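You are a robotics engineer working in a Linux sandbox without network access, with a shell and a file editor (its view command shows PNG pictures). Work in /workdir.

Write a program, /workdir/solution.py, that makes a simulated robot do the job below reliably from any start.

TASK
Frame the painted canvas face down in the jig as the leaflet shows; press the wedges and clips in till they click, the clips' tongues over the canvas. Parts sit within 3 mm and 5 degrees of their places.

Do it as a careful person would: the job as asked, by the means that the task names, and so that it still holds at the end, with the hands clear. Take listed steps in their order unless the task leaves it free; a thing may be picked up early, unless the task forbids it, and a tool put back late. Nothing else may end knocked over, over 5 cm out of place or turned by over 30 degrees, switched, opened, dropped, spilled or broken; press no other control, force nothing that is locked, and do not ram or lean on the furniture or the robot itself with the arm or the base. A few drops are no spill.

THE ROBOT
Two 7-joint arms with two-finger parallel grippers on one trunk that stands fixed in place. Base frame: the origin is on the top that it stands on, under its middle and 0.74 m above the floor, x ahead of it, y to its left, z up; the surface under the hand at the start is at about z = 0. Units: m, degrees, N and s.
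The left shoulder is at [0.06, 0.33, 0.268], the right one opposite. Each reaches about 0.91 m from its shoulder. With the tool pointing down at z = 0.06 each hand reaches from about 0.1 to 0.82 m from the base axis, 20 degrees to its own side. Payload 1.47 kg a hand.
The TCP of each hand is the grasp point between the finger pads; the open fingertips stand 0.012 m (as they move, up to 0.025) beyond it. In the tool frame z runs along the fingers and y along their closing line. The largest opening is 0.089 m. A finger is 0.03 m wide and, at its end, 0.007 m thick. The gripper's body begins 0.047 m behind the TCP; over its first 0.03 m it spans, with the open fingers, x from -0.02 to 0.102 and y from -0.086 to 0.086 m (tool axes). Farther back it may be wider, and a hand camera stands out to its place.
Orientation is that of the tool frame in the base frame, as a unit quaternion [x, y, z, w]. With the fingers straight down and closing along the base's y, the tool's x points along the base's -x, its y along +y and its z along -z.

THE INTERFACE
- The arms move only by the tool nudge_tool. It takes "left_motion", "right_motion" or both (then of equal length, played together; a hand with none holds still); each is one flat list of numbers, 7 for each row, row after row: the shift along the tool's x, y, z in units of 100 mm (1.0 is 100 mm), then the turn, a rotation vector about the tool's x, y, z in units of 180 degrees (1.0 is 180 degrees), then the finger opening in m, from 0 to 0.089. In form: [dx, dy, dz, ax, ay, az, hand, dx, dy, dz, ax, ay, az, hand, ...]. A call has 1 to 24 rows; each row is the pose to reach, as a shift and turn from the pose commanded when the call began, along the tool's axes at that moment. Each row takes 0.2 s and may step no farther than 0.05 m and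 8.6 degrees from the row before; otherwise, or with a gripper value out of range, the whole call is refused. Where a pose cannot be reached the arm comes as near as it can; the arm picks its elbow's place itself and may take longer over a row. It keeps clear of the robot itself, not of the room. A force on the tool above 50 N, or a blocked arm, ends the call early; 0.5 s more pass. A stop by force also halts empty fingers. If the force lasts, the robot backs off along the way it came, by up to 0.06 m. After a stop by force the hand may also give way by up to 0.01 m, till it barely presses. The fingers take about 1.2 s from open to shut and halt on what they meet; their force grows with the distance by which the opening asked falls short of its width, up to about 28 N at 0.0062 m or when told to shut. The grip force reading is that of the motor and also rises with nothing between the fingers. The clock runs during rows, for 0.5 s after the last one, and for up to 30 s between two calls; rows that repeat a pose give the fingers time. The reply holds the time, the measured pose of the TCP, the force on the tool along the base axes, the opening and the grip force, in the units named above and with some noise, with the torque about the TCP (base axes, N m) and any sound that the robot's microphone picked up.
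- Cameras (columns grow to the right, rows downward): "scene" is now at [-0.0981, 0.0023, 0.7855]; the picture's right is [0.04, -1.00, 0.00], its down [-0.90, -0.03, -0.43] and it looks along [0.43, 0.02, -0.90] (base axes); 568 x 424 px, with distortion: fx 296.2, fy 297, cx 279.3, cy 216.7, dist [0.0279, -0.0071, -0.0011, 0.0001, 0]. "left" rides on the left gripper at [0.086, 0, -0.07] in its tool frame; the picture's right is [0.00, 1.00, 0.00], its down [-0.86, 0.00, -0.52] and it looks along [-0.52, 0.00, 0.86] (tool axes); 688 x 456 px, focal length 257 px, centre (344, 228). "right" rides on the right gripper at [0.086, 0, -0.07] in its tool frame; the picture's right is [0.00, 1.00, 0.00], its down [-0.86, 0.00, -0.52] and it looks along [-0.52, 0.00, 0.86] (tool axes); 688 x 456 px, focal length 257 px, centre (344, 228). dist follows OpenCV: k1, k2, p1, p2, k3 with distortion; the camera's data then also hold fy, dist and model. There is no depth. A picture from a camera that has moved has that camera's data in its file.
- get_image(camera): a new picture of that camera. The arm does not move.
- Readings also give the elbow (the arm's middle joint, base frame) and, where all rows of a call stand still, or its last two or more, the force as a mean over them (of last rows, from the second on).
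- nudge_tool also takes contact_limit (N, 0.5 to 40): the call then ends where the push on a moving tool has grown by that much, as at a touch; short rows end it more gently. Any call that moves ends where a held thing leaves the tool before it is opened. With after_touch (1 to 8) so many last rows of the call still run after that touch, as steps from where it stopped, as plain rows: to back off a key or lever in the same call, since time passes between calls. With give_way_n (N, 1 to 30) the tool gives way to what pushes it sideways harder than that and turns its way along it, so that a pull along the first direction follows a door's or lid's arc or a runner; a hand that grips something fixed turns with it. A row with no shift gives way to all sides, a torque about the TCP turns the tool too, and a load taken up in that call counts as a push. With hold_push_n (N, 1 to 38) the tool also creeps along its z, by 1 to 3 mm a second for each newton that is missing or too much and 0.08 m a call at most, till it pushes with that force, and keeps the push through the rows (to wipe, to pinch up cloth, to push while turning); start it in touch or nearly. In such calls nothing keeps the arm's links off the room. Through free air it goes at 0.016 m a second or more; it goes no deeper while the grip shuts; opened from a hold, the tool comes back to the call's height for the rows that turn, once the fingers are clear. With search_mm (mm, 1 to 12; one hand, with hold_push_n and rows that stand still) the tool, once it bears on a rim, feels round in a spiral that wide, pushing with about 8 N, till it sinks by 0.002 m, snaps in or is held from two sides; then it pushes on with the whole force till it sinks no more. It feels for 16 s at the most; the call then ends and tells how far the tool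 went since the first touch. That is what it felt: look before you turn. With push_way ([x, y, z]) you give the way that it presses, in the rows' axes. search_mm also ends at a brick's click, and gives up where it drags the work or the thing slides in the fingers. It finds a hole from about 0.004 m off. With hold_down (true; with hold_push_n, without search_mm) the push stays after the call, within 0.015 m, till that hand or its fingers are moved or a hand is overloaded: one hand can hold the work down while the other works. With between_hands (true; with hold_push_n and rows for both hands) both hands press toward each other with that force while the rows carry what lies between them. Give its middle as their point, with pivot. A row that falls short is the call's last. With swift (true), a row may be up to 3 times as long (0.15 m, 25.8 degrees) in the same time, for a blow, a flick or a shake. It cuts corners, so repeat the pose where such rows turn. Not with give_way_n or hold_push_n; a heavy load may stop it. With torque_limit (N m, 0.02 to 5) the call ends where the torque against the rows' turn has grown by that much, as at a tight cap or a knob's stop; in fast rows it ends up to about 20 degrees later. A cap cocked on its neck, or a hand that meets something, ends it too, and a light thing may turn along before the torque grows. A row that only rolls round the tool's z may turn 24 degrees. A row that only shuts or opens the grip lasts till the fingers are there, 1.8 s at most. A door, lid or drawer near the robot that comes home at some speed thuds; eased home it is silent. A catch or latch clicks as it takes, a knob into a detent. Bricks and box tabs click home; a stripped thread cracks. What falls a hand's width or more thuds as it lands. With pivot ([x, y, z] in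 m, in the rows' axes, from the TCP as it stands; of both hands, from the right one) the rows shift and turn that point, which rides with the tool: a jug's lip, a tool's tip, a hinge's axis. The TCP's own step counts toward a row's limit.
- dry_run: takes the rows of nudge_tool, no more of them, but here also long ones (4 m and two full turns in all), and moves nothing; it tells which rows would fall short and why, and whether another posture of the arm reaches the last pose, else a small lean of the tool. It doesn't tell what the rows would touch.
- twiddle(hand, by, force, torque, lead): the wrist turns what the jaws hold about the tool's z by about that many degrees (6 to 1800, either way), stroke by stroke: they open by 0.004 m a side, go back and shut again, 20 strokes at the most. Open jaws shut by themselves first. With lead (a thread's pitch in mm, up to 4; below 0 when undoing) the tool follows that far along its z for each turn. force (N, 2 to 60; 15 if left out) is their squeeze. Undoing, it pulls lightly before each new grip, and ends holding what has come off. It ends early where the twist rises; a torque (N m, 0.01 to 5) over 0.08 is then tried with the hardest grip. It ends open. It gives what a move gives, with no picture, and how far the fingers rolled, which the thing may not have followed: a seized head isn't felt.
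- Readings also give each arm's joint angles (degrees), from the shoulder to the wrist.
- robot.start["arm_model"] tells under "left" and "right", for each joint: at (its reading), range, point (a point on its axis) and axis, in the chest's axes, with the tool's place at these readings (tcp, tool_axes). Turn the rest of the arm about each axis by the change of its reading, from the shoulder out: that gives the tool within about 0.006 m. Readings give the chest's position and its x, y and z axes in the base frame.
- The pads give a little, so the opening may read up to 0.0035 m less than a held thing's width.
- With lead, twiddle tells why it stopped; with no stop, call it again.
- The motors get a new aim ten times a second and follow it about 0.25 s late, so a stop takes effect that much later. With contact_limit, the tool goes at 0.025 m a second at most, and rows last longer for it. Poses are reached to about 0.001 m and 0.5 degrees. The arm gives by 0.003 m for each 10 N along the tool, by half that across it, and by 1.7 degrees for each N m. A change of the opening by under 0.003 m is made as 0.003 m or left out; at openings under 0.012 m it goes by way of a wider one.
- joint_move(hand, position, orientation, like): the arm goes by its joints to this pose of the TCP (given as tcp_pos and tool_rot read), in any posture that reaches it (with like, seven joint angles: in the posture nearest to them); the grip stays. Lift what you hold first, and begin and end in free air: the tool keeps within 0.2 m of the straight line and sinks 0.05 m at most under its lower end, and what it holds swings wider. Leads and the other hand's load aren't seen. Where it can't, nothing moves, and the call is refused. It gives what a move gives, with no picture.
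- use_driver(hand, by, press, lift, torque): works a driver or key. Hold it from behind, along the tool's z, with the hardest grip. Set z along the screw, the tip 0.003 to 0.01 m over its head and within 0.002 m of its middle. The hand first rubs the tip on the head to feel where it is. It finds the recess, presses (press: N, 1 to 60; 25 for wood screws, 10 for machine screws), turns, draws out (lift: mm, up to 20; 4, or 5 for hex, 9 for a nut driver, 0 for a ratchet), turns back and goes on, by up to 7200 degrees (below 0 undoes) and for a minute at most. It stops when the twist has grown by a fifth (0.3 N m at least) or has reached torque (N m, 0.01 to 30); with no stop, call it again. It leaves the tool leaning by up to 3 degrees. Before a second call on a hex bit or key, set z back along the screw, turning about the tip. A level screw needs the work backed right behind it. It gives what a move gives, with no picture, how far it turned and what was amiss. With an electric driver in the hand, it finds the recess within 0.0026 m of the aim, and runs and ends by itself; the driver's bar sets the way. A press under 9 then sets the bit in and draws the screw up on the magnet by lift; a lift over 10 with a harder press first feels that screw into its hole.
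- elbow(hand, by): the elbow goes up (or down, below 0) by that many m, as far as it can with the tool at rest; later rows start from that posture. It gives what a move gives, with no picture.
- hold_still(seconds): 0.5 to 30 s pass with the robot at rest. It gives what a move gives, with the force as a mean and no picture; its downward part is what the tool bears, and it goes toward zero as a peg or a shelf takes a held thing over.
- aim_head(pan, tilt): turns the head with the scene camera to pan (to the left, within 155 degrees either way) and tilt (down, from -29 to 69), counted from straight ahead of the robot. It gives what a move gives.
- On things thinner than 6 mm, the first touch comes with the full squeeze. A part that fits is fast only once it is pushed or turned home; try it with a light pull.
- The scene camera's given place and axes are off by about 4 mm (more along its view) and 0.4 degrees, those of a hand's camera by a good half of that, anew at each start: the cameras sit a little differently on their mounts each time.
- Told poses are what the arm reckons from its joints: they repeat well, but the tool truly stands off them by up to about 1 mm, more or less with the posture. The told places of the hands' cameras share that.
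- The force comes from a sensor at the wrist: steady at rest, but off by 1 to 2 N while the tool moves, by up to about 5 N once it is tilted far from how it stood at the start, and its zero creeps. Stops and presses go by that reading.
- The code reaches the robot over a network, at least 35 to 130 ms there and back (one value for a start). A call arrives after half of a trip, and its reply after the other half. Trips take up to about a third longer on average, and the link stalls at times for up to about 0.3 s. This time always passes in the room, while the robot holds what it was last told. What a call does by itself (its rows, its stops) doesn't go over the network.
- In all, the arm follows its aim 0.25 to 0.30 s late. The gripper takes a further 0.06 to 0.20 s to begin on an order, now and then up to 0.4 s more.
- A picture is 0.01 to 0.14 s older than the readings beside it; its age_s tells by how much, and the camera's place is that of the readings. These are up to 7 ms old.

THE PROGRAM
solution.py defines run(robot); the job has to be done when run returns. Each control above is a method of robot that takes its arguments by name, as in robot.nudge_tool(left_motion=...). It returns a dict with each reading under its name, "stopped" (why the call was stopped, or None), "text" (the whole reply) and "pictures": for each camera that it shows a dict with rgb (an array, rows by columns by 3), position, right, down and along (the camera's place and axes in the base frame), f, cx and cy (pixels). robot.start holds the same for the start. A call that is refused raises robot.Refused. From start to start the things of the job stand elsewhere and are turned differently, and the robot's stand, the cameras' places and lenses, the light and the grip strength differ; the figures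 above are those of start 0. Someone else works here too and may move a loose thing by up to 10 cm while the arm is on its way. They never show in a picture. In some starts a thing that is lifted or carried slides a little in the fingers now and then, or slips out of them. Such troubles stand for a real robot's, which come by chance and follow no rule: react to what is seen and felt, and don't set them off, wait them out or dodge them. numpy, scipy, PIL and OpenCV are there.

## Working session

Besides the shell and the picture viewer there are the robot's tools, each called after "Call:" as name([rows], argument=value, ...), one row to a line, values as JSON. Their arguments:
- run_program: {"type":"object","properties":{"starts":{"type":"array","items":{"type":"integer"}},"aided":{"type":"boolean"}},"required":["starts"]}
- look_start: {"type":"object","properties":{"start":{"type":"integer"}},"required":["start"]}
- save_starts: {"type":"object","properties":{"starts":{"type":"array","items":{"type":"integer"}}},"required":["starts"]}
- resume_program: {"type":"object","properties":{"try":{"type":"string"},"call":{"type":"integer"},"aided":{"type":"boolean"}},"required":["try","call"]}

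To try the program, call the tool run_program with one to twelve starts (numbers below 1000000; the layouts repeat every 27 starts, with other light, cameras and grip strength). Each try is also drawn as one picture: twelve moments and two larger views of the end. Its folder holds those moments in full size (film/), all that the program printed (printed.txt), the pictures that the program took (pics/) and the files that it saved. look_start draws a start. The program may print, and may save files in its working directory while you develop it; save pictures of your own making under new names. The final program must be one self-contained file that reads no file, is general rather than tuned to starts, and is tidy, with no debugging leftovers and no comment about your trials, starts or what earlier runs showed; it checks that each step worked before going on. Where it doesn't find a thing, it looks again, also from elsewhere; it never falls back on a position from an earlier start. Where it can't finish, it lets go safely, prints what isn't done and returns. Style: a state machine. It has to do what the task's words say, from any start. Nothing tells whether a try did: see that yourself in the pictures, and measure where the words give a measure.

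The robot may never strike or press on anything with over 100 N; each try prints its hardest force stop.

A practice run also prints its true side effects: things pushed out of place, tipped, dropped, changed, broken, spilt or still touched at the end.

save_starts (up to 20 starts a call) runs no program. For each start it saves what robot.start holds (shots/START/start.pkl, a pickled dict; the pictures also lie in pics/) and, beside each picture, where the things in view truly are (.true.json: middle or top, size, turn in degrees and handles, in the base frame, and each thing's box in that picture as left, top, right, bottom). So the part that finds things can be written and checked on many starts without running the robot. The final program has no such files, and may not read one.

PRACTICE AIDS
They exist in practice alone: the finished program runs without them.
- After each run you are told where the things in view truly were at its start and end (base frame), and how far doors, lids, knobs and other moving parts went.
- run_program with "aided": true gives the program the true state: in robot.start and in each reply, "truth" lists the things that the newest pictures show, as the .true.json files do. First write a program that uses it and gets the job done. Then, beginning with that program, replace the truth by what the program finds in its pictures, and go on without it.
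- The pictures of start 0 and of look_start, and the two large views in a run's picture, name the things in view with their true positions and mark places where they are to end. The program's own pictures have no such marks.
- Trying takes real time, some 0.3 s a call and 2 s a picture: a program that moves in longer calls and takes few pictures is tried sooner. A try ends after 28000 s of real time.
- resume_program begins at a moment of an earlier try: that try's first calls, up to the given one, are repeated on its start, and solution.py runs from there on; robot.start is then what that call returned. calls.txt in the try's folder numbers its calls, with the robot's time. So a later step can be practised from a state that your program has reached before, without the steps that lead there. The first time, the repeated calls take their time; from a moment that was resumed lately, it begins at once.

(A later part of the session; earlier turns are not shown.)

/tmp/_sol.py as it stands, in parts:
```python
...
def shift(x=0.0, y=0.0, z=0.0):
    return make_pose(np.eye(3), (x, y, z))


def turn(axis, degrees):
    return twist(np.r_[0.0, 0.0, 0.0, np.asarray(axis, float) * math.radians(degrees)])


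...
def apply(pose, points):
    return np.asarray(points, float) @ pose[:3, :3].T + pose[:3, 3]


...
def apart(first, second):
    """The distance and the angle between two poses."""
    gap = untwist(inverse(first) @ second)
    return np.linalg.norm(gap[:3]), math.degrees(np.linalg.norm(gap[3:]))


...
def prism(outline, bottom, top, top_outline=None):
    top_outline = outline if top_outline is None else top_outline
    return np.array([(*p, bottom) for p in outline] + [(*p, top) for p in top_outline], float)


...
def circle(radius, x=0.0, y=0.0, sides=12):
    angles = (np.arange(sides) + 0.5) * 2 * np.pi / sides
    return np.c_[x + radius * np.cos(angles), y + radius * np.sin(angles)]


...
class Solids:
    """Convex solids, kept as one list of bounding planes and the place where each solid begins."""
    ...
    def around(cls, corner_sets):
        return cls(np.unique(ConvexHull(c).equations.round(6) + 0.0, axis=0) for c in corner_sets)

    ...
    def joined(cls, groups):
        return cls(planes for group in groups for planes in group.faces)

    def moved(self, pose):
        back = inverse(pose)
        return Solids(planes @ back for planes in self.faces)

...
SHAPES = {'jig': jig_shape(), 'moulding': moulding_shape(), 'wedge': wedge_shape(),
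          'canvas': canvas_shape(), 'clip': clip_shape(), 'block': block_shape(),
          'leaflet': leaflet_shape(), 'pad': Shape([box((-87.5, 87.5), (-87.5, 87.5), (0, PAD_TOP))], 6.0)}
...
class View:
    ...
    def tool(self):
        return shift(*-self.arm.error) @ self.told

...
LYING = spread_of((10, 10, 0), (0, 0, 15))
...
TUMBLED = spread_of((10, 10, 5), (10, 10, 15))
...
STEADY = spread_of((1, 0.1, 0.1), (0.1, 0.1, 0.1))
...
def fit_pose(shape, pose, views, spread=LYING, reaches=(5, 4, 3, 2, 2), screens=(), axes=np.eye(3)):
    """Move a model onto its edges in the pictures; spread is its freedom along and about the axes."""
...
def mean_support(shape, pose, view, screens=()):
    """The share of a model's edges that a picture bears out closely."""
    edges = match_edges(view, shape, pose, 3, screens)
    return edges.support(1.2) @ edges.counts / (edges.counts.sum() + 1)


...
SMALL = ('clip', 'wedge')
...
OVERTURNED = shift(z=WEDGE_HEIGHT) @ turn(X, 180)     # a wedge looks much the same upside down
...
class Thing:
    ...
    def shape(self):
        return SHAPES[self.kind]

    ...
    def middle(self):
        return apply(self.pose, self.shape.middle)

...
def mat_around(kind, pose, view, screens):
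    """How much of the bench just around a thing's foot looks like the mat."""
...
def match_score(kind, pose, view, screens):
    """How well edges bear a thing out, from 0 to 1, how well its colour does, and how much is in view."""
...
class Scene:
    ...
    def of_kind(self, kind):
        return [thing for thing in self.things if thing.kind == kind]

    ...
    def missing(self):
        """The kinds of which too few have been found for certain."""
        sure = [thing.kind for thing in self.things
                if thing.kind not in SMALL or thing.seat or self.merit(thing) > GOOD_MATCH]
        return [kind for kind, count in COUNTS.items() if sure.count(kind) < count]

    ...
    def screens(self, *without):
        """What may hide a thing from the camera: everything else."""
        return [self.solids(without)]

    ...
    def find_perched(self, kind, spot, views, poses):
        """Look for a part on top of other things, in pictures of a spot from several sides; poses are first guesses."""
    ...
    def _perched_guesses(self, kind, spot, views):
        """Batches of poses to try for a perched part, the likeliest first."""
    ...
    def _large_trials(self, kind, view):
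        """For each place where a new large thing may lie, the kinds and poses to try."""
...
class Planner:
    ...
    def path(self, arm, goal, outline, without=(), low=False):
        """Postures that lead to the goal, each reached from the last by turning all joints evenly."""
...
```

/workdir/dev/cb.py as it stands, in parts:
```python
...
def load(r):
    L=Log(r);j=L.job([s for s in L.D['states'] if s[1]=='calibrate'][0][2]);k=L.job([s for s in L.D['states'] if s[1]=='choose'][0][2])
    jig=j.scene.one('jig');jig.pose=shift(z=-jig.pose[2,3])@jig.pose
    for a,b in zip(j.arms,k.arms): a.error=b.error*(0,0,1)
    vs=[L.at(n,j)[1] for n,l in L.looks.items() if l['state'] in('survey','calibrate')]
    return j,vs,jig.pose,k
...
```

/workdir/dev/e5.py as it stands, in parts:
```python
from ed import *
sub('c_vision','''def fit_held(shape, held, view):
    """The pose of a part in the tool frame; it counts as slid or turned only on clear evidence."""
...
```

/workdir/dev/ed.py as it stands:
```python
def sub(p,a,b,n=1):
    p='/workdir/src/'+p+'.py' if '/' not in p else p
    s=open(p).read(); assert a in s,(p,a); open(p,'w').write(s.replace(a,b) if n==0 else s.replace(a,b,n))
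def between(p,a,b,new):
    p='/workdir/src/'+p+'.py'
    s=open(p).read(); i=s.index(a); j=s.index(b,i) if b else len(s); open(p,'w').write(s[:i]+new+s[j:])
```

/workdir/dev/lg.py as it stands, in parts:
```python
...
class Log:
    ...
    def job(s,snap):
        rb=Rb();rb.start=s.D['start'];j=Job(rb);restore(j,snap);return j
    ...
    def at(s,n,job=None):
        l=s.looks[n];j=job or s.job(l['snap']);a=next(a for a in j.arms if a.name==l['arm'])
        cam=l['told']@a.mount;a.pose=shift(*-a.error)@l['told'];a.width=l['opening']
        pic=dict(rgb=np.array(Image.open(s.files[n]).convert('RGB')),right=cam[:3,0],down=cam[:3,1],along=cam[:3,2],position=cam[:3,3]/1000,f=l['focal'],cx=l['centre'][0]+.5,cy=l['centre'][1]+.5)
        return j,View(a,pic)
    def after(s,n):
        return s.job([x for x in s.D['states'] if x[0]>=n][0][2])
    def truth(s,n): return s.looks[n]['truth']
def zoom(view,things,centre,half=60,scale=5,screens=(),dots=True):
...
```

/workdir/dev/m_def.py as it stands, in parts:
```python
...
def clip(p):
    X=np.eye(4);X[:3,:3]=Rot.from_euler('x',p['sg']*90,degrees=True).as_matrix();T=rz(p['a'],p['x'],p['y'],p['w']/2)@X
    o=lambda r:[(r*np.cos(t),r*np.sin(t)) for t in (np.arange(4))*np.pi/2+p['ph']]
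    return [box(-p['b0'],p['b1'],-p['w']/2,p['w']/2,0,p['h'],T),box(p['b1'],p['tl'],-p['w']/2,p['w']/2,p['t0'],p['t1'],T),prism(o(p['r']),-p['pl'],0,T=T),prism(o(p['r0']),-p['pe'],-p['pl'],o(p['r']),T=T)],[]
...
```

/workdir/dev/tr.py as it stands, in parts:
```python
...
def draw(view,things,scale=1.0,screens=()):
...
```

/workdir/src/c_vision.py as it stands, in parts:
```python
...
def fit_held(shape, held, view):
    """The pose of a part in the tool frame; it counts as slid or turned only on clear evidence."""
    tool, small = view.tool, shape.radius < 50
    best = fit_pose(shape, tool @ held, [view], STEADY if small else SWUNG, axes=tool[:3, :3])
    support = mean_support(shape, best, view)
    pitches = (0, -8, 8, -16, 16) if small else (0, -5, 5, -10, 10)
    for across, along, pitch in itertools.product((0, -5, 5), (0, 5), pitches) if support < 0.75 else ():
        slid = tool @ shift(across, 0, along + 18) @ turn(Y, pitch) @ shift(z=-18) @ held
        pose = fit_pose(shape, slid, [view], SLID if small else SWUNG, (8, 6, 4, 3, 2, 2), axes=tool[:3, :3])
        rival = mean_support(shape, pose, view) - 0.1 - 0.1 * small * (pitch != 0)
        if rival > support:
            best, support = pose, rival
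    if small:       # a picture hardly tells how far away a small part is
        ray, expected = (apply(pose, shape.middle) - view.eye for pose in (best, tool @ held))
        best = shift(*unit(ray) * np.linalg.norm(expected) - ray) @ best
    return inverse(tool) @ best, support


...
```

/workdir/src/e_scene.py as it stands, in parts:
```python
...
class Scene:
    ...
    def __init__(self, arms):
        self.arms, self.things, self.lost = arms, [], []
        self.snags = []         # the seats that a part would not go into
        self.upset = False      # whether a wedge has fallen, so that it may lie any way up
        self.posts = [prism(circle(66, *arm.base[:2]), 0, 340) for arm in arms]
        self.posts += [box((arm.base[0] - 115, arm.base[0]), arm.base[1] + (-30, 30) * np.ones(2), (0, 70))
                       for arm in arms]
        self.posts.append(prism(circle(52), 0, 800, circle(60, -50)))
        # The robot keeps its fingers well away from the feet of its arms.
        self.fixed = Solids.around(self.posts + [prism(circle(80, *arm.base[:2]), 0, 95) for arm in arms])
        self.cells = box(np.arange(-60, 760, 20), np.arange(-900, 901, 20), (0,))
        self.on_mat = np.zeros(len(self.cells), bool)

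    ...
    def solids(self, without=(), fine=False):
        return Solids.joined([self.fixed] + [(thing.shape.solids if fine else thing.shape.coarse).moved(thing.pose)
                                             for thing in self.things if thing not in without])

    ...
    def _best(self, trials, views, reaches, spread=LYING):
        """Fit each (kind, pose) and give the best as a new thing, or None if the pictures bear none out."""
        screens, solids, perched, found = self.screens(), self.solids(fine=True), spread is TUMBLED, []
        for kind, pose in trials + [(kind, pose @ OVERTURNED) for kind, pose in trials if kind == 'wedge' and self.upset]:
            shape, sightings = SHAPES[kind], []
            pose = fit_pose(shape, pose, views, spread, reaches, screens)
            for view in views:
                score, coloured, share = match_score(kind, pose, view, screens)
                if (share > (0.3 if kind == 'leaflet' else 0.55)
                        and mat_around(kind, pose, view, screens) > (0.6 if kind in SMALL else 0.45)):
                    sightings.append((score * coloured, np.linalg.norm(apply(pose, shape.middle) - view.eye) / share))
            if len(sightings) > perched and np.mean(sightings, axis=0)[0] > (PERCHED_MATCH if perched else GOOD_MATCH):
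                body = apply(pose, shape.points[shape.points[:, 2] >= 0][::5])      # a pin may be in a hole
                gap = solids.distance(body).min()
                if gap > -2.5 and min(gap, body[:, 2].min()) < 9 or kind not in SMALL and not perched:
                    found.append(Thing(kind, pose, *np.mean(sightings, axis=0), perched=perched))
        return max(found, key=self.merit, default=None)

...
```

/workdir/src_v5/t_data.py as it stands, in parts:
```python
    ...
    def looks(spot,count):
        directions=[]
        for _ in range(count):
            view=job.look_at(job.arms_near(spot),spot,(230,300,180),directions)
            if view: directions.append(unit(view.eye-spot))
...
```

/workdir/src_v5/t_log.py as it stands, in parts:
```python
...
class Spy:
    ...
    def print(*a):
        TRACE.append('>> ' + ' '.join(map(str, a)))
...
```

```bash
cd /workdir/dev; awk '/== approach @251/,/== approach @354/' ../runs/039_start11/trace.txt | grep ">>" | cut -c1-130; echo; awk '/== approach @321/,/== approach @376/' ../runs/039_start5/trace.txt | grep ">>\|heard" | cut -c1-150; echo;  awk '/== approach @219/,/== approach @259/' ../runs/039_start18/trace.txt | grep ">>\|heard" | cut -c1-150; echo; grep -B2 "not in the fingers" ../runs/039_start18/trace.txt | tail -24 | cut -c1-150
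```

```text
>> held wedge [-0.03 -2.36  0.31 -8.24  0.   -0.  ] 0.7 err [-0.23 -0.62  0.74]
>> feel 0.8 [-0.1  0.5  0.5]
>> gap wedge ('wedge', 3) 0 9.1 4.9 [0.1 1.  0.8]
>> held wedge [-0.01 -0.12  0.   -0.03 -0.    0.  ] 0.83 err [-0.06  0.11  0.73]
>> feel 0.1 [-0.4  0.4  0.5]
>> gap wedge ('wedge', 3) 1 8.9 4.9 [0.  1.3 0.9]
>> gap wedge ('wedge', 3) 2 8.6 4.9 [0.2 1.1 0.1]
>> gap wedge ('wedge', 3) 3 9.1 4.9 [0.1 1.3 1.1]
>> gap wedge ('wedge', 3) 4 8.1 4.9 [0.1 0.8 0.2]
>> held wedge [-0.   -0.01  0.   -0.03 -0.    0.  ] 0.82 err [0.44 0.23 0.71]
>> feel -0.1 [-0.1  0.5  0.6]
>> gap wedge ('wedge', 3) 5 9.3 4.9 [0.1 1.1 1. ]
>> gap wedge ('wedge', 3) 6 9.0 4.9 [0.2 1.3 1.1]
>> gap wedge ('wedge', 3) 7 9.2 4.9 [0.  1.3 0.6]
>> gap wedge ('wedge', 3) 8 9.7 4.9 [-0.1  1.2  1.5]
>> held wedge [ 0.   -0.02  0.   -0.03 -0.   -0.  ] 0.81 err [0.17 0.17 0.69]
>> feel 0.0 [0.  0.7 0.9]
>> gap wedge ('wedge', 3) 9 9.2 4.9 [0.2 1.2 1.4]
>> gap wedge ('wedge', 3) 10 8.6 4.9 [0.4 1.1 0.5]
>> gap wedge ('wedge', 3) 11 9.5 4.9 [0.2 0.7 0.8]
>> Trouble: the wedge does not go into its seat
>> held wedge [-0.01 -0.01  0.   -0.03 -0.    0.  ] 0.87 err [-0.08  0.41  0.68]
>> put True [ 0.07  1.84 -0.   -0.    0.    0.04] 0.66
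>> held wedge [ 0.05 -0.02  0.01 -0.   -0.   -0.01] 0.8 err [ 0.42 -0.04 -0.41]
>> feel -0.3 [-0.1  0.8  0.3]
>> gap wedge ('wedge', 3) 0 5.0 4.8 [-1.1  0.2  4.2]
>> square [-0.72 -0.39 -0.  ] [-1.6  1.9  3.7] None
>> touch 1.3
>> 24.0 -0.6 [-3.3 11.5 24.6] 1

>> held wedge [-0.12 -0.05  0.11 -0.   -0.04  0.  ] 0.66 err [-1.14  0.87 -0.06]
>> feel -0.7 [-0.4 -0.4  0.9]
>> gap wedge ('wedge', 0) 0 10.1 2.2 [-0.3 -0.1  0.4]
>> held wedge [-0.83 -0.07 -0.13  0.    7.99  0.  ] 0.44 err [ 1.72 -0.03  0.32]
>> feel 1.5 [-0.2  0.   0.5]
>> gap wedge ('wedge', 0) 1 9.8 2.2 [-0.7 -0.2  0.8]
>> gap wedge ('wedge', 0) 2 10.0 2.2 [-0.8 -0.1  0.7]
>> gap wedge ('wedge', 0) 3 9.9 2.2 [-0.3 -0.1  0.1]
>> gap wedge ('wedge', 0) 4 10.0 2.2 [-0.8 -0.2  1. ]
>> held wedge [ 0.3  0.  -0.2  0.  -0.   0. ] 0.69 err [ 1.73 -0.1   0.35]
>> feel -0.2 [-0.7 -0.3  0.3]
>> gap wedge ('wedge', 0) 5 9.6 2.2 [-0.9 -0.4  0.9]
>> gap wedge ('wedge', 0) 6 9.9 2.2 [-0.9 -0.1  1. ]
>> gap wedge ('wedge', 0) 7 3.7 2.2 [-2.8 -0.8  5.9]
>> square [ 1.2  -0.66 -0.  ] [-4.2  0.1  6.7] None
>> touch 0.5
>> 24.0 -0.0 [-9.  -3.3 24.4] 0
>> 32.0 -0.0 [-12.2  -4.8  32. ] 0
>> 38.0 -0.1 [-14.6  -5.8  37.1] 0

>> held wedge [ 0.03  2.01  0.23  8.03  0.   -0.01] 0.74 err [ 0.37 -0.18  0.22]
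>> feel 0.5 [0.5 0.6 1.7]
>> gap wedge ('wedge', 3) 0 9.0 4.9 [0.4 0.8 2.3]
>> held wedge [ 0.01 -0.02 -0.   -0.    0.   -0.  ] 0.94 err [0.19 0.1  0.26]
>> feel -0.0 [0.7 0.5 1.6]
>> gap wedge ('wedge', 3) 1 8.7 4.9 [0.7 0.9 1.9]
>> gap wedge ('wedge', 3) 2 9.0 4.9 [1.  1.5 2.1]
>> gap wedge ('wedge', 3) 3 5.0 4.9 [0.1 1.3 4. ]
>> square [-1.36 -1.69 -0.  ] [0.5 1.1 1.9] stopped in row 6 (left hand): the force on the tool changed by as much as was asked; the commanded pose no
>> touch 0.1
>> 24.0 -0.2 [-3.3 10.6 22.6] 0
>> 32.0 -0.1 [-4.9 15.6 32.4] 0
>> 38.0 -0.2 [-4.9 19.7 39.7] 0

--
>> Trouble: SLIP canvas [314. -87.  75.]
273 t509 nudge r  p[ 313.2 -144.9  102. ] F[-0.4  0.   0.6] w57.8  {'heard': 'pop, pop, pop'}
>> Trouble: the canvas is not in the fingers
--
306 t562 nudge l  p[578.5 209.6  55.9] F[ 0.1 -0.3 -0.1] w36.0  
307 t564 joint l  p[534.3 170.6  66.4] F[-0.6 -2.4 -0.2] w0.0 stopped (left hand): the held thing left the tool; the commanded pose is now the measure
>> Trouble: the clip is not in the fingers
--
340 t629 nudge r  p[340.6 298.5  53. ] F[ 0.8 -0.6 -0.3] w2.3 stopped in row 3 (right hand): the held thing left the tool; the commanded pose is now t
341 t631 nudge r cont=2.0 p[340.6 298.8  51.2] F[ 1.4 -0.3  0.9] w0.0 TOUCH 
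>> Trouble: the clip is not in the fingers
--
>> Trouble: SLIP clip [356. -79.  79.]
382 t714 nudge r  p[365.4 -77.9 102.2] F[-0.6 -0.1  0.4] w41.3  
>> Trouble: the clip is not in the fingers
--
479 t927 nudge l  p[590.1 118.4  56.2] F[ 0.5 -0.6  0.1] w36.0  
480 t929 joint l  p[393.9  99.6  75.9] F[ 0.4 -0.7 -0.4] w0.0 stopped (left hand): the held thing left the tool; the commanded pose is now the measure
>> Trouble: the clip is not in the fingers
--
533 t1034 nudge r  p[ 98.4 160.   58.7] F[-0.4 -0.4  0.3] w13.5  
534 t1035 joint r  p[257.9 124.3  71.5] F[ 4.8 -2.3  0.8] w0.0 stopped (right hand): the held thing left the tool; the commanded pose is now the measu
>> Trouble: the clip is not in the fingers
```

```bash
cd /workdir/dev; cat > t59.py <<'P'
from lg import *
for r,lo,hi in (('039_start5',205,376),('039_start18',170,300)):
    L=Log(r);last=None
    for n,l in L.looks.items():
        if lo<=n<=hi:
            s=str(sorted((tuple(np.round(np.array(t['centre'])*1000).astype(int).tolist()),t.get('tilt')) for t in l['truth'] if 'wedge' in t['name'] and t.get('tilt',0)>5))
            mine=[(t['pose'][:3,3].round().tolist(),t['pose'][2,2].round(1).item(),round(float(t['score']),2)) for t in l['snap']['things'] if t['kind']=='wedge' and t['seat'] is None]
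            if (s,mine)!=last: print(r,n,l['state'],s,mine)
            last=(s,mine)
P
python3 t59.py | cut -c1-200
```

```text
039_start5 213 recover [((119, -136, 6), 90)] [([208.0, 379.0, -0.0], 1.0, 0.74)]
039_start5 217 approach [((119, -136, 6), 90)] [([208.0, 379.0, -0.0], 1.0, 0.74), ([126.0, -137.0, 6.0], -0.0, 0.85)]
039_start5 226 sight [((119, -136, 6), 90)] [([126.0, -137.0, 6.0], -0.0, 0.85)]
039_start5 255 search [((119, -136, 6), 90)] [([127.0, -136.0, 6.0], -0.0, 0.88)]
039_start5 259 search [] [([127.0, -136.0, 6.0], -0.0, 0.88)]
039_start5 267 search [((119, -136, 6), 90)] [([127.0, -136.0, 6.0], -0.0, 0.88)]
039_start5 271 search [((119, -136, 6), 90)] [([130.0, -143.0, 6.0], -0.0, 0.48)]
039_start5 273 search [((119, -136, 6), 90)] [([129.0, -137.0, 6.0], -0.0, 0.74)]
039_start5 275 search [] [([129.0, -137.0, 6.0], -0.0, 0.74)]
039_start5 279 search [((119, -136, 6), 90)] [([129.0, -137.0, 6.0], -0.0, 0.74)]
039_start5 285 search [((119, -136, 6), 90)] [([128.0, -137.0, 6.0], -0.0, 0.75)]
039_start5 303 approach [((119, -136, 6), 90)] [([127.0, -137.0, 6.0], -0.0, 0.65)]
039_start5 309 approach [((119, -136, 6), 90)] [([113.0, -136.0, 6.0], 0.0, 0.69)]
039_start5 316 sight [((300, 80, 56), 180)] []
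039_start5 321 check [((300, 79, 8), 180)] [([300.0, 80.0, 0.0], 1.0, 0.83)]
039_start5 326 approach [((300, 79, 8), 180)] [([301.0, 81.0, 0.0], 1.0, 0.76)]
039_start5 332 sight [((392, -188, 77), 179)] []
039_start5 339 sight [((394, -190, 56), 180)] []
039_start5 355 sight [((396, -190, 58), 172)] []
039_start18 174 recover [((443, -188, 8), 180)] [([-92.0, -296.0, 0.0], 1.0, 0.48), ([178.0, 152.0, -0.0], 1.0, 0.66), ([548.0, 123.0, -0.0], 1.0, 0.69)]
039_start18 177 approach [((443, -188, 8), 180)] [([-92.0, -296.0, 0.0], 1.0, 0.48), ([178.0, 152.0, -0.0], 1.0, 0.66), ([548.0, 123.0, -0.0], 1.0, 0.69), ([443.0, -186.0, -0.0], 1.0, 0.81)]
039_start18 183 sight [((443, -188, 8), 180)] [([-92.0, -296.0, 0.0], 1.0, 0.48), ([548.0, 123.0, -0.0], 1.0, 0.69), ([443.0, -186.0, -0.0], 1.0, 0.81)]
039_start18 206 sight [((443, -188, 8), 180)] [([-92.0, -296.0, 0.0], 1.0, 0.48), ([443.0, -186.0, -0.0], 1.0, 0.81)]
039_start18 231 sight [((217, -189, 79), 180)] [([-92.0, -296.0, 0.0], 1.0, 0.48)]
039_start18 238 sight [((216, -189, 57), 172)] [([-92.0, -296.0, 0.0], 1.0, 0.48)]
039_start18 264 approach [((217, -190, 27), 180)] [([-92.0, -296.0, 0.0], 1.0, 0.48)]
039_start18 275 recover [((216, -189, 27), 180)] [([-92.0, -296.0, 0.0], 1.0, 0.48)]
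```

```bash
cd /workdir/dev; cat > t60.py <<'P'
from lg import *
ims=[]
def show(r,n,p):
    L=Log(r);j,v=L.at(n);t=min(j.scene.of_kind('wedge'),key=lambda t:np.linalg.norm(t.middle[:2]-p)) if p else j.move.thing;sc=j.scene.screens(t)
    p0=fit_pose(t.shape,t.pose,[v],LYING,(8,6,4,3,2,2),sc);row=[]
    for q in (p0,p0@OVERTURNED):
        q=fit_pose(t.shape,q,[v],LYING,(3,3,2,2),sc);row+=[match_score('wedge',q,v,sc)[0],mean_support(t.shape,q,v,sc)]
    print(r,n,j.scene.upset,np.array(row),np.linalg.norm(v.eye-t.middle).round())
    ims.append(zoom(v,[],apply(p0,t.shape.middle),half=40,scale=5,dots=False))
L=Log('039_start18');print([(n,l['state']) for n,l in L.looks.items() if 130<n<232])
show('039_start5',321,(300,80));show('039_start5',326,None)
n=[n for n,l in L.looks.items() if n>219 and l['state']=='approach'][0];show('039_start18',n,None)
for r,lo in (('039_start5',154),('039_start5',176),('039_start18',137)):
    n=[n for n,l in Log(r).looks.items() if n>lo and l['state']=='approach'][0];show(r,n,None)
cv2.imwrite('../pics/a.png',np.vstack([np.hstack(ims[:3]),np.hstack(ims[3:])]))
P
python3 t60.py | cut -c1-300
```

```text
[(137, 'check'), (143, 'approach'), (149, 'sight'), (165, 'approach'), (174, 'recover'), (177, 'approach'), (183, 'sight'), (199, 'approach'), (206, 'sight'), (224, 'approach'), (231, 'sight')]
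039_start5 321 False [0.73 0.74 0.73 0.81] 179.0
039_start5 326 False [0.83 0.82 0.83 0.82] 169.0
039_start18 224 False [0.74 0.76 0.76 0.73] 187.0
039_start5 157 False [0.82 0.81 0.75 0.74] 169.0
039_start5 179 False [0.61 0.63 0.37 0.4 ] 157.0
039_start18 143 False [0.91 0.89 0.8  0.79] 163.0
```

View /workdir/pics/a.png

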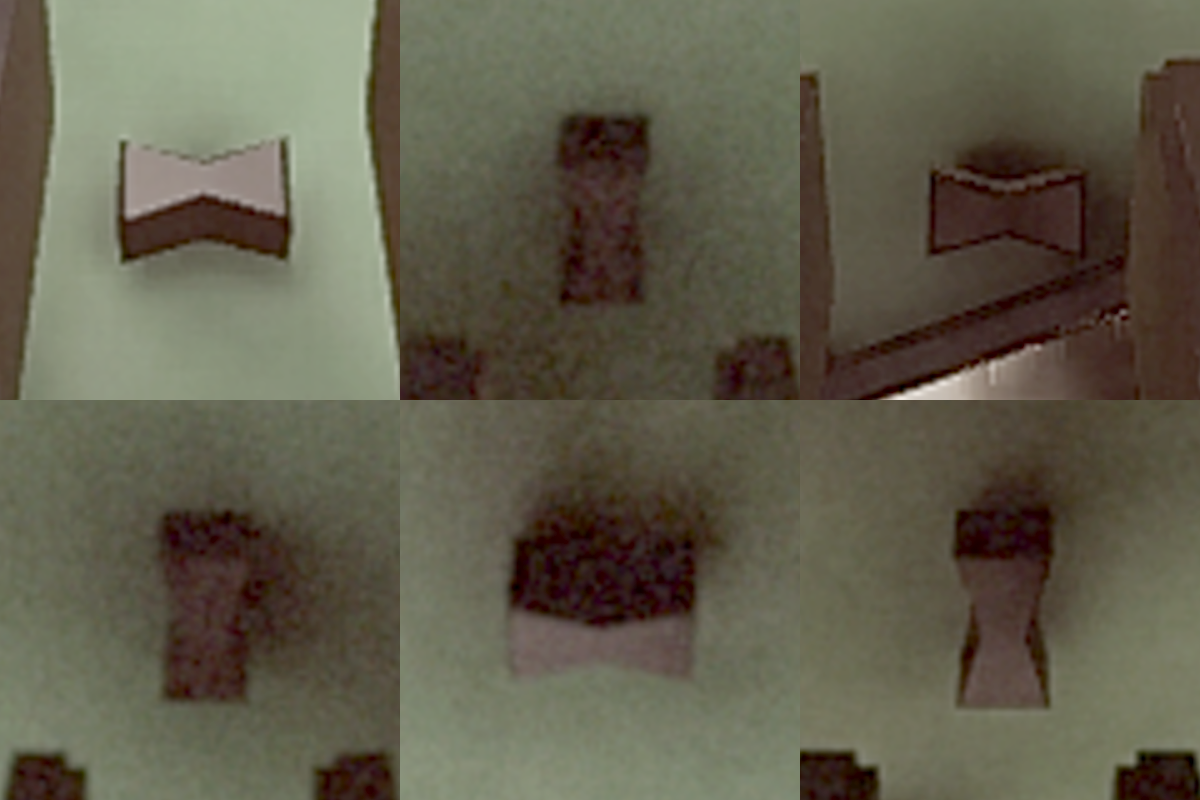

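```bash
cd /workdir/dev; cat > t61.py <<'P'
from lg import *
L=Log('039_start11');ns=[n for n,l in L.looks.items() if 251<n<325];print([(n,L.looks[n]['state']) for n in ns]);ims=[]
for n in ns[:3]:
    j,v=L.at(n);t=j.move.thing;k=L.after(n);
    tr=min((x for x in L.truth(n) if 'wedge' in x['name']),key=lambda x:np.linalg.norm(np.array(x['centre'])*1000-t.middle));print(n,tr,t.middle,k.move.thing.middle,v.tool[:3,2],v.tool[:3,0])
    if j.held is not None:
        a=Thing('wedge',v.tool@j.held);b=Thing('wedge',v.tool@k.held);print(mean_support(t.shape,fit_pose(t.shape,a.pose,[v],STEADY,axes=v.tool[:3,:3]),v),mean_support(t.shape,b.pose,v))
    else: a,b=t,k.move.thing
    ims.append(np.vstack([zoom(v,[x],a.middle,half=45,scale=5) for x in (a,b)]))
cv2.imwrite('../pics/a.png',np.hstack(ims))
L=Log('039_start5')
for n in (380,394,396):
    n=min(L.looks,key=lambda m:abs(m-n));j=L.after(n);print(n,[(t.kind,t.middle.round(),round(t.score,2),t.perched) for t in j.scene.things if t.kind in('canvas','pad')],j.scene.missing())
P
python3 t61.py | cut -c1-330
```

```text
[(257, 'approach'), (264, 'sight'), (271, 'sight'), (287, 'sight'), (303, 'sight'), (319, 'sight'), (324, 'check')]
257 {'name': 'corner wedge', 'centre': [0.105, 0.043, 0.008], 'size': [0.024, 0.024, 0.015], 'yaw': 179.0, 'tilt': 0, 'foot_top_z': [0.0, 0.015]} [105.55  43.09   7.5 ] [105.85  43.36   7.5 ] [-0.39  0.42 -0.82] [-0.55  0.6   0.57]
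264 {'name': 'corner wedge', 'centre': [0.215, -0.191, 0.079], 'size': [0.024, 0.024, 0.015], 'yaw': -90.0, 'tilt': 0, 'foot_top_z': [0.071, 0.087]} [ 215.42 -190.52   79.8 ] [ 216.37 -189.57   80.02] [-0.4  -0.41 -0.82] [-0.58 -0.58  0.57]
0.6062866266252043 0.7749848463117665
271 {'name': 'corner wedge', 'centre': [0.215, -0.19, 0.057], 'size': [0.024, 0.024, 0.015], 'yaw': -90.0, 'tilt': 8, 'foot_top_z': [0.047, 0.067]} [ 216.4  -189.02   56.64] [ 216.52 -188.95   56.64] [-0.48 -0.48 -0.73] [-0.52 -0.51  0.68]
0.8325732704922866 0.8297870724409615
379 [('pad', array([ 233., -544.,    2.]), 0.0, False)] ['canvas']
394 [('pad', array([ 233., -544.,    2.]), 0.0, False)] ['canvas']
396 [('pad', array([ 233., -544.,    2.]), 0.0, False), ('canvas', array([ 308., -105.,   12.]), np.float64(0.47), False)] []
```

View /workdir/pics/a.png

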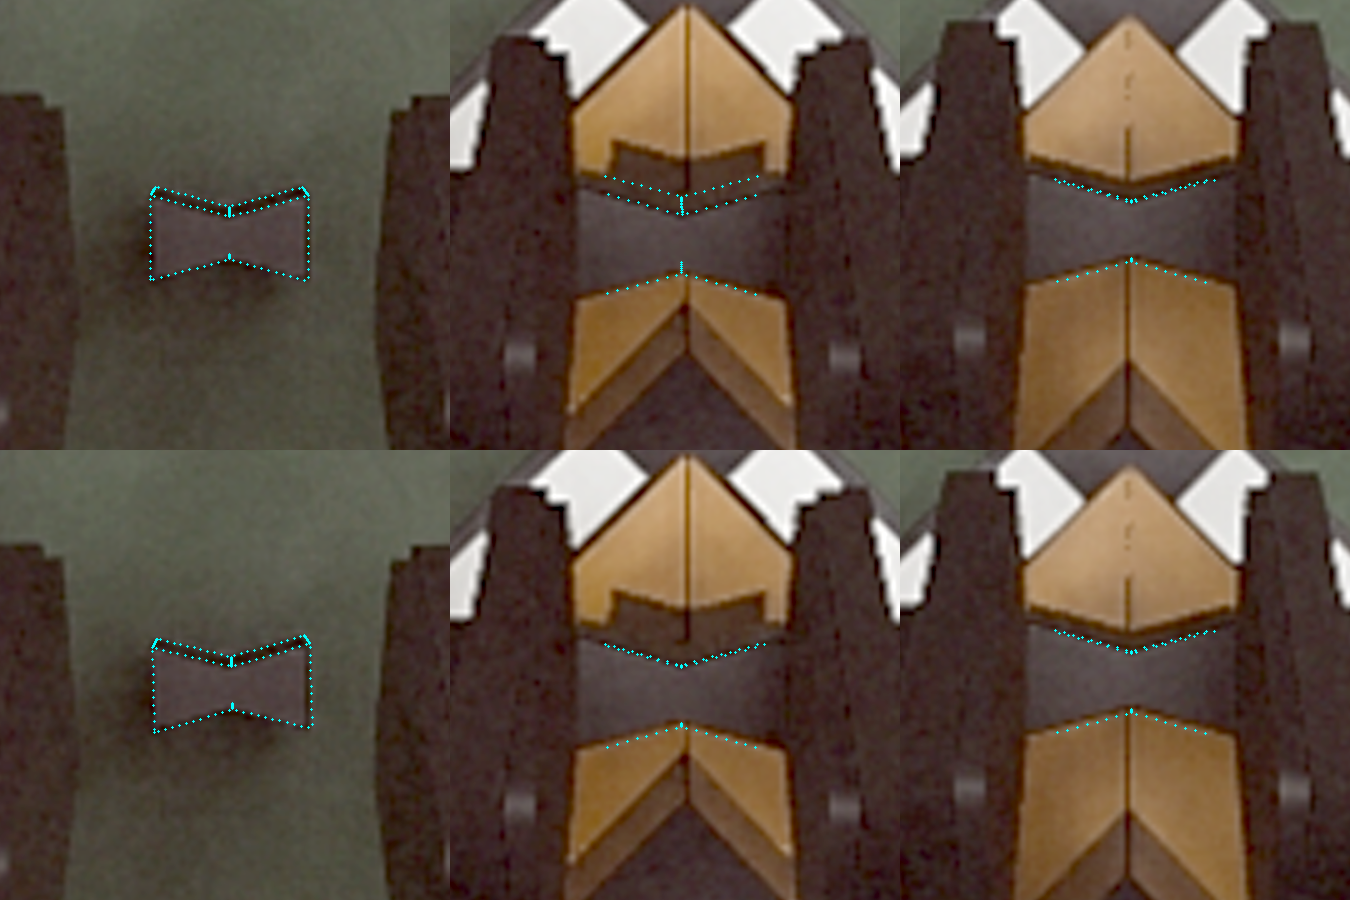

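```bash
cd /workdir/dev; cat > t62.py <<'P'
from lg import *
names={'wedge':'corner wedge','clip':'canvas clip','moulding':'frame molding','canvas':'painted canvas'}
for r in sorted(sum([glob.glob('/workdir/runs/%s*'%k) for k in ('024','027','031','039')],[])):
    if not os.path.exists(r+'/log.pkl'): continue
    D=pickle.load(open(r+'/log.pkl','rb'));out=[];cnt=0;prev=None
    for l in D['looks']:
        s=l['snap'];m=s['move']
        if l['state']=='sight' and prev!='sight' and l['truth'] and m and s['rest']['held'] is not None:
            kind=s['things'][m['thing']]['kind'];err=s['arms'][l['arm']]['error'];P=shift(*-err)@l['told']@s['rest']['held'];mid=apply(P,SHAPES[kind].middle)
            c=[t for t in l['truth'] if t['name']==names[kind]]
            if c:
                t=min(c,key=lambda t:np.linalg.norm(np.array(t['centre'])*1000-mid));d=np.array(t['centre'])*1000-mid;tilt=np.degrees(np.arccos(P[2,2].clip(-1,1)));cnt+=1
                if np.linalg.norm(d)>2.6 or abs(tilt-t['tilt'])>2.5:
                    nxt=[x for x in D['states'] if x[0]>=l['n']][0][2]['rest']['held']
                    out.append('%d %s%.0f d%s tilt%.0f/%d fit%s'%(l['n'],kind[:2],m['grip']['pinch']['width'] if 'pinch' in m['grip'] else 0,d.round().astype(int),tilt,t['tilt'],None if nxt is None else np.round(apart(s['rest']['held'],nxt)).astype(int)))
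        prev=l['state']
    print(os.path.basename(r),cnt,' | '.join(out))
P
python3 t62.py | cut -c1-900
```

```text
024_start1 7 
024_start11 8 
024_start13 21 274 ca0 d[1 1 0] tilt0/180 fit[0 0] | 422 cl0 d[ 2  1 -4] tilt90/90 fit[3 0] | 439 cl0 d[2 1 0] tilt90/90 fit[1 0]
024_start15 0 
024_start16 18 226 ca0 d[-1 -2  0] tilt0/180 fit[0 0]
024_start4 8 
024_start5 16 234 ca0 d[0 2 0] tilt0/180 fit[0 0]
024_start9 17 273 ca0 d[ 0 -1  0] tilt0/180 fit[1 0]
027_start1 18 94 mo30 d[-1  3  0] tilt0/0 fit[1 0] | 279 ca33 d[0 0 0] tilt0/180 fit[0 0]
027_start15 22 350 ca33 d[-2 -1  0] tilt0/180 fit[1 0] | 529 cl34 d[ 6 -3  1] tilt90/89 fit[0 0]
027_start19 18 267 ca33 d[ 0 -2  0] tilt0/180 fit[1 0] | 392 cl36 d[ 0 -3  0] tilt0/0 fit[0 0]
027_start23 7 
027_start4 8 
027_start9 20 218 we21 d[-1  3  0] tilt0/1 fit[0 0] | 261 ca33 d[-2 -1  0] tilt0/180 fit[1 0]
031_start0 0 
031_start15 20 240 ca33 d[ 0 -1  0] tilt0/180 fit[1 0]
031_start19 21 293 ca33 d[ 1 -1 -1] tilt0/180 fit[1 1] | 458 cl35 d[1 6 0] tilt90/90 fit[0 0] | 475 cl36 d[ 1 -2 -1] tilt0/0 fit[0 0]
031_start2 10 235 ca33 d[-1 -1  0] tilt0/180 fit[0 0] | 385 cl23 d[0 0 0] tilt90/87 fit[0 0]
031_start23 21 332 ca33 d[-1  0  0] tilt0/180 fit[0 0] | 391 ca33 d[-1 -1  0] tilt0/180 fit[1 0]
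031_start4 20 257 ca33 d[0 0 0] tilt0/180 fit[0 0] | 409 cl21 d[-3  1  0] tilt90/92 fit[0 0]
039_start11 20 386 ca33 d[0 1 1] tilt0/180 fit[0 0] | 602 cl16 d[1 0 0] tilt0/3 fit[1 0]
039_start17 3 
039_start18 20 231 we22 d[ 0  1 -1] tilt0/180 fit[2 8] | 293 ca33 d[0 0 0] tilt1/179 fit[0 0] | 362 cl36 d[0 0 0] tilt0/3 fit[0 0] | 513 cl16 d[-1  1 -2] tilt0/0 fit[1 0]
039_start5 9 316 we22 d[0 0 0] tilt0/180 fit[0 0] | 332 we12 d[-3  1  0] tilt0/179 fit[0 0]
```

```bash
cd /workdir/dev; python3 - <<'P'
from ed import *
sub('e_scene',"if gap > -2.5 and min(gap, body[:, 2].min()) < 9 or kind not in SMALL and not perched:","if gap > -2.8 and min(gap, body[:, 2].min()) < 9 or kind in ('leaflet', 'jig'):")
sub('e_scene','''        return Solids.joined([self.fixed] + [(thing.shape.solids if fine else thing.shape.coarse).moved(thing.pose)
                                             for thing in self.things if thing not in without])''','''        """The robot's trunk and all things, with pockets filled and room around the trunk unless fine."""
        return Solids.joined([self.trunk if fine else self.fixed] + [
            (thing.shape.solids if fine else thing.shape.coarse).moved(thing.pose)
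            for thing in self.things if thing not in without])''')
sub('e_scene','''        # The robot keeps its fingers well away from the feet of its arms.
        self.fixed = Solids.around(self.posts + [prism(circle(80, *arm.base[:2]), 0, 95) for arm in arms])''','''        self.trunk = Solids.around(self.posts)
        # The robot keeps its fingers well away from the feet of its arms.
        self.fixed = Solids.around(self.posts + [prism(circle(80, *arm.base[:2]), 0, 95) for arm in arms])''')
sub('c_vision',"    pitches = (0, -8, 8, -16, 16) if small else (0, -5, 5, -10, 10)\n","    pitches = (0, -5, 5, -10, 10) if not small else (0, -8, 8, -16, 16) if support < 0.35 else (0,)\n")
P
cat > t63.py <<'P'
from lg import *
L=Log('039_start17');j=L.job(L.looks[108]['snap']);V=[L.at(n,j)[1] for n in (104,106,108)];sc=j.scene
print([(t.kind,t.middle.round(),t.seat) for t in sc.things if t.kind in('moulding','block')])
P=shift(332,-90,29.25)@turn(Z,90)@shift(0,-18.5);lost=shift(333,-90,60)@turn(Z,90)@shift(0,-18.5)
for q in (P,):
    q=fit_pose(SHAPES['moulding'],q,V,TUMBLED,(10,8,6,4,3,2,2),sc.screens());print(apply(q,SHAPES['moulding'].middle),[np.round(match_score('moulding',q,v,sc.screens()),2) for v in V],[mat_around('moulding',q,v,sc.screens()) for v in V])
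for v in V: print([ (t[1][1][:3,3].round()) for t in sc._large_trials('moulding',v)])
cv2.imwrite('../pics/a.png',np.hstack([cv2.resize(draw(v,[Thing('moulding',q)]),None,fx=.75,fy=.75) for v in V]))
P
python3 t63.py | cut -c1-330
```

```text
[('moulding', array([305., -11.,  21.]), ('moulding', 2)), ('moulding', array([ 249., -362.,    9.]), None), ('block', array([350., 320.,   7.]), None), ('moulding', array([ 305., -188.,   21.]), ('moulding', 0))]
[332.46 -89.77  37.74] [array([0.85, 1.  , 1.  ]), array([0.83, 1.  , 1.  ]), array([0.81, 1.  , 1.  ])] [np.float32(1.0), np.float32(1.0), np.float32(1.0)]
[array([351., -80.,   0.]), array([ 351., -140.,    0.])]
[array([364., -79.,   0.]), array([ 359., -129.,    0.])]
[array([ 350., -136.,    0.]), array([ 350., -101.,    0.]), array([350., -67.,   0.])]
```

View /workdir/pics/a.png

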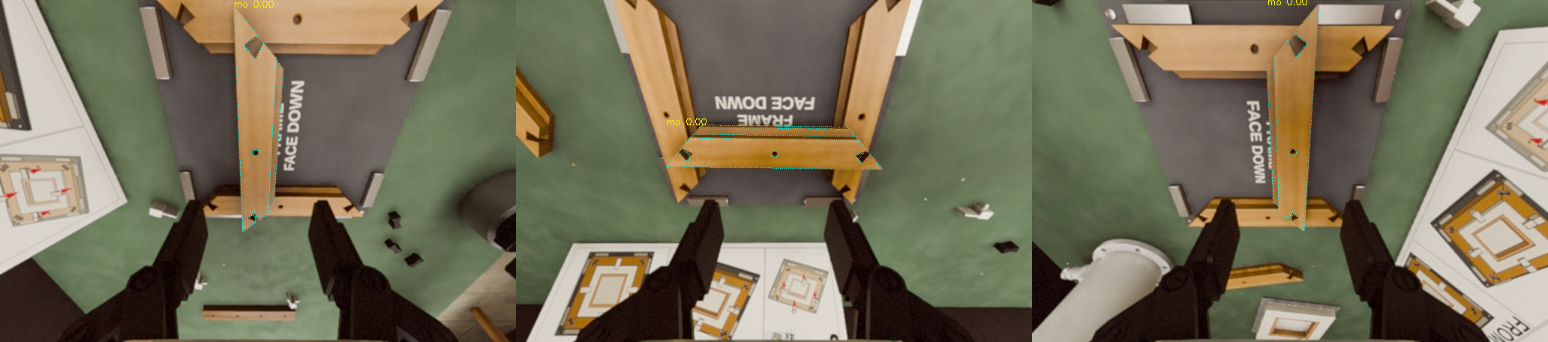

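```bash
cd /workdir/dev; cat > t64.py <<'P'
from lg import *
L=Log('039_start17');j=L.job(L.looks[108]['snap']);V=[L.at(n,j)[1] for n in (104,106,108)];sc=j.scene
for g in list(sc._perched_guesses('moulding',np.array([333,-90,0.]),V))[:1]:
    for q in g:
        f=fit_pose(SHAPES['moulding'],q,V,TUMBLED,(10,8,6,4,3,2,2),sc.screens());print(apply(q,SHAPES['moulding'].middle),q[:3,0],apply(f,SHAPES['moulding'].middle),[np.round(match_score('moulding',f,v,sc.screens())[0],2).item() for v in V])
P
python3 t64.py | cut -c1-330
```

```text
[332.03 -80.38  37.9 ] [-0.03  1.    0.  ] [332.53 -73.84  37.84] [0.23, 0.25, 0.25]
[331.11 -85.46  37.9 ] [-0.03  1.    0.  ] [332.47 -89.77  37.73] [0.85, 0.82, 0.81]
[330.19 -90.54  37.9 ] [-0.03  1.    0.  ] [332.46 -89.77  37.73] [0.85, 0.83, 0.81]
[331.47 -64.39  32.81] [-0.04  0.99  0.12] [332.58 -61.23  37.93] [0.07, 0.16, 0.17]
[330.58 -70.37  34.56] [-0.04  1.    0.07] [332.52 -73.82  37.84] [0.23, 0.24, 0.25]
[329.69 -76.36  37.9 ] [-0.03  1.    0.  ] [332.53 -73.83  37.83] [0.23, 0.25, 0.26]
[334.47 -64.28  32.99] [ 0.04 -0.99 -0.12] [334.17 -59.09  42.55] [0.05, 0.1, 0.19]
[335.51 -70.2   34.7 ] [ 0.04 -1.   -0.07] [335.09 -75.55  45.3 ] [0.11, 0.14, 0.16]
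[336.55 -76.12  37.9 ] [ 0.03 -1.    0.  ] [335.25 -76.26  45.04] [0.12, 0.15, 0.15]
[335.03 -80.27  37.9 ] [ 0.03 -1.    0.  ] [333.52 -84.56  47.04] [0.18, 0.29, 0.24]
[336.04 -85.28  37.9 ] [ 0.03 -1.    0.  ] [335.87 -89.92  43.89] [0.16, 0.26, 0.2]
[337.05 -90.3   37.9 ] [ 0.03 -1.    0.  ] [335.91 -89.92  43.84] [0.16, 0.25, 0.2]
```

```bash
cd /workdir/dev; cat > t65.py <<'P'
from lg import *
L=Log('039_start17');last=None
for n,name,s in L.D['states']:
    x=[(t['pose'][:3,3].round().tolist(),t['seat'],t['perched'],round(float(t['score']),2)) for t in s['things'] if t['kind']=='moulding' and (t['seat'] is None or t['seat'][0]!='moulding')]
    if 100<n<160 and x!=last: print(n,name,x)
    last=x
j=L.job(L.looks[108]['snap']);V=[L.at(n,j)[1] for n in (104,106,108)];sc=j.scene
sc.find_perched('moulding',np.array([333,-90,0.]),V,[]);print(sc.things[-1].kind,sc.things[-1].middle)
P
python3 t65.py | cut -c1-330
```

```text
102 choose [([253.0, -380.0, 0.0], None, False, 0.81)]
108 choose [([253.0, -380.0, 0.0], None, False, 0.81), ([349.0, -103.0, -0.0], None, False, 0.53)]
113 grasp [([253.0, -381.0, 0.0], None, False, 0.81), ([349.0, -103.0, -0.0], None, False, 0.53)]
117 carry [([253.0, -380.0, -0.0], ('hand', 0), False, 0.81), ([349.0, -103.0, -0.0], None, False, 0.53)]
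119 sight [([411.0, -100.0, 60.0], ('hand', 0), False, 0.81), ([349.0, -103.0, -0.0], None, False, 0.53)]
120 insert [([411.0, -102.0, 57.0], ('hand', 0), False, 0.81), ([349.0, -103.0, -0.0], None, False, 0.53)]
124 release [([412.0, -100.0, 11.0], ('hand', 0), False, 0.81), ([349.0, -103.0, -0.0], None, False, 0.53)]
126 check [([349.0, -103.0, -0.0], None, False, 0.53)]
135 choose []
moulding [332.46 -89.77  37.73]
```

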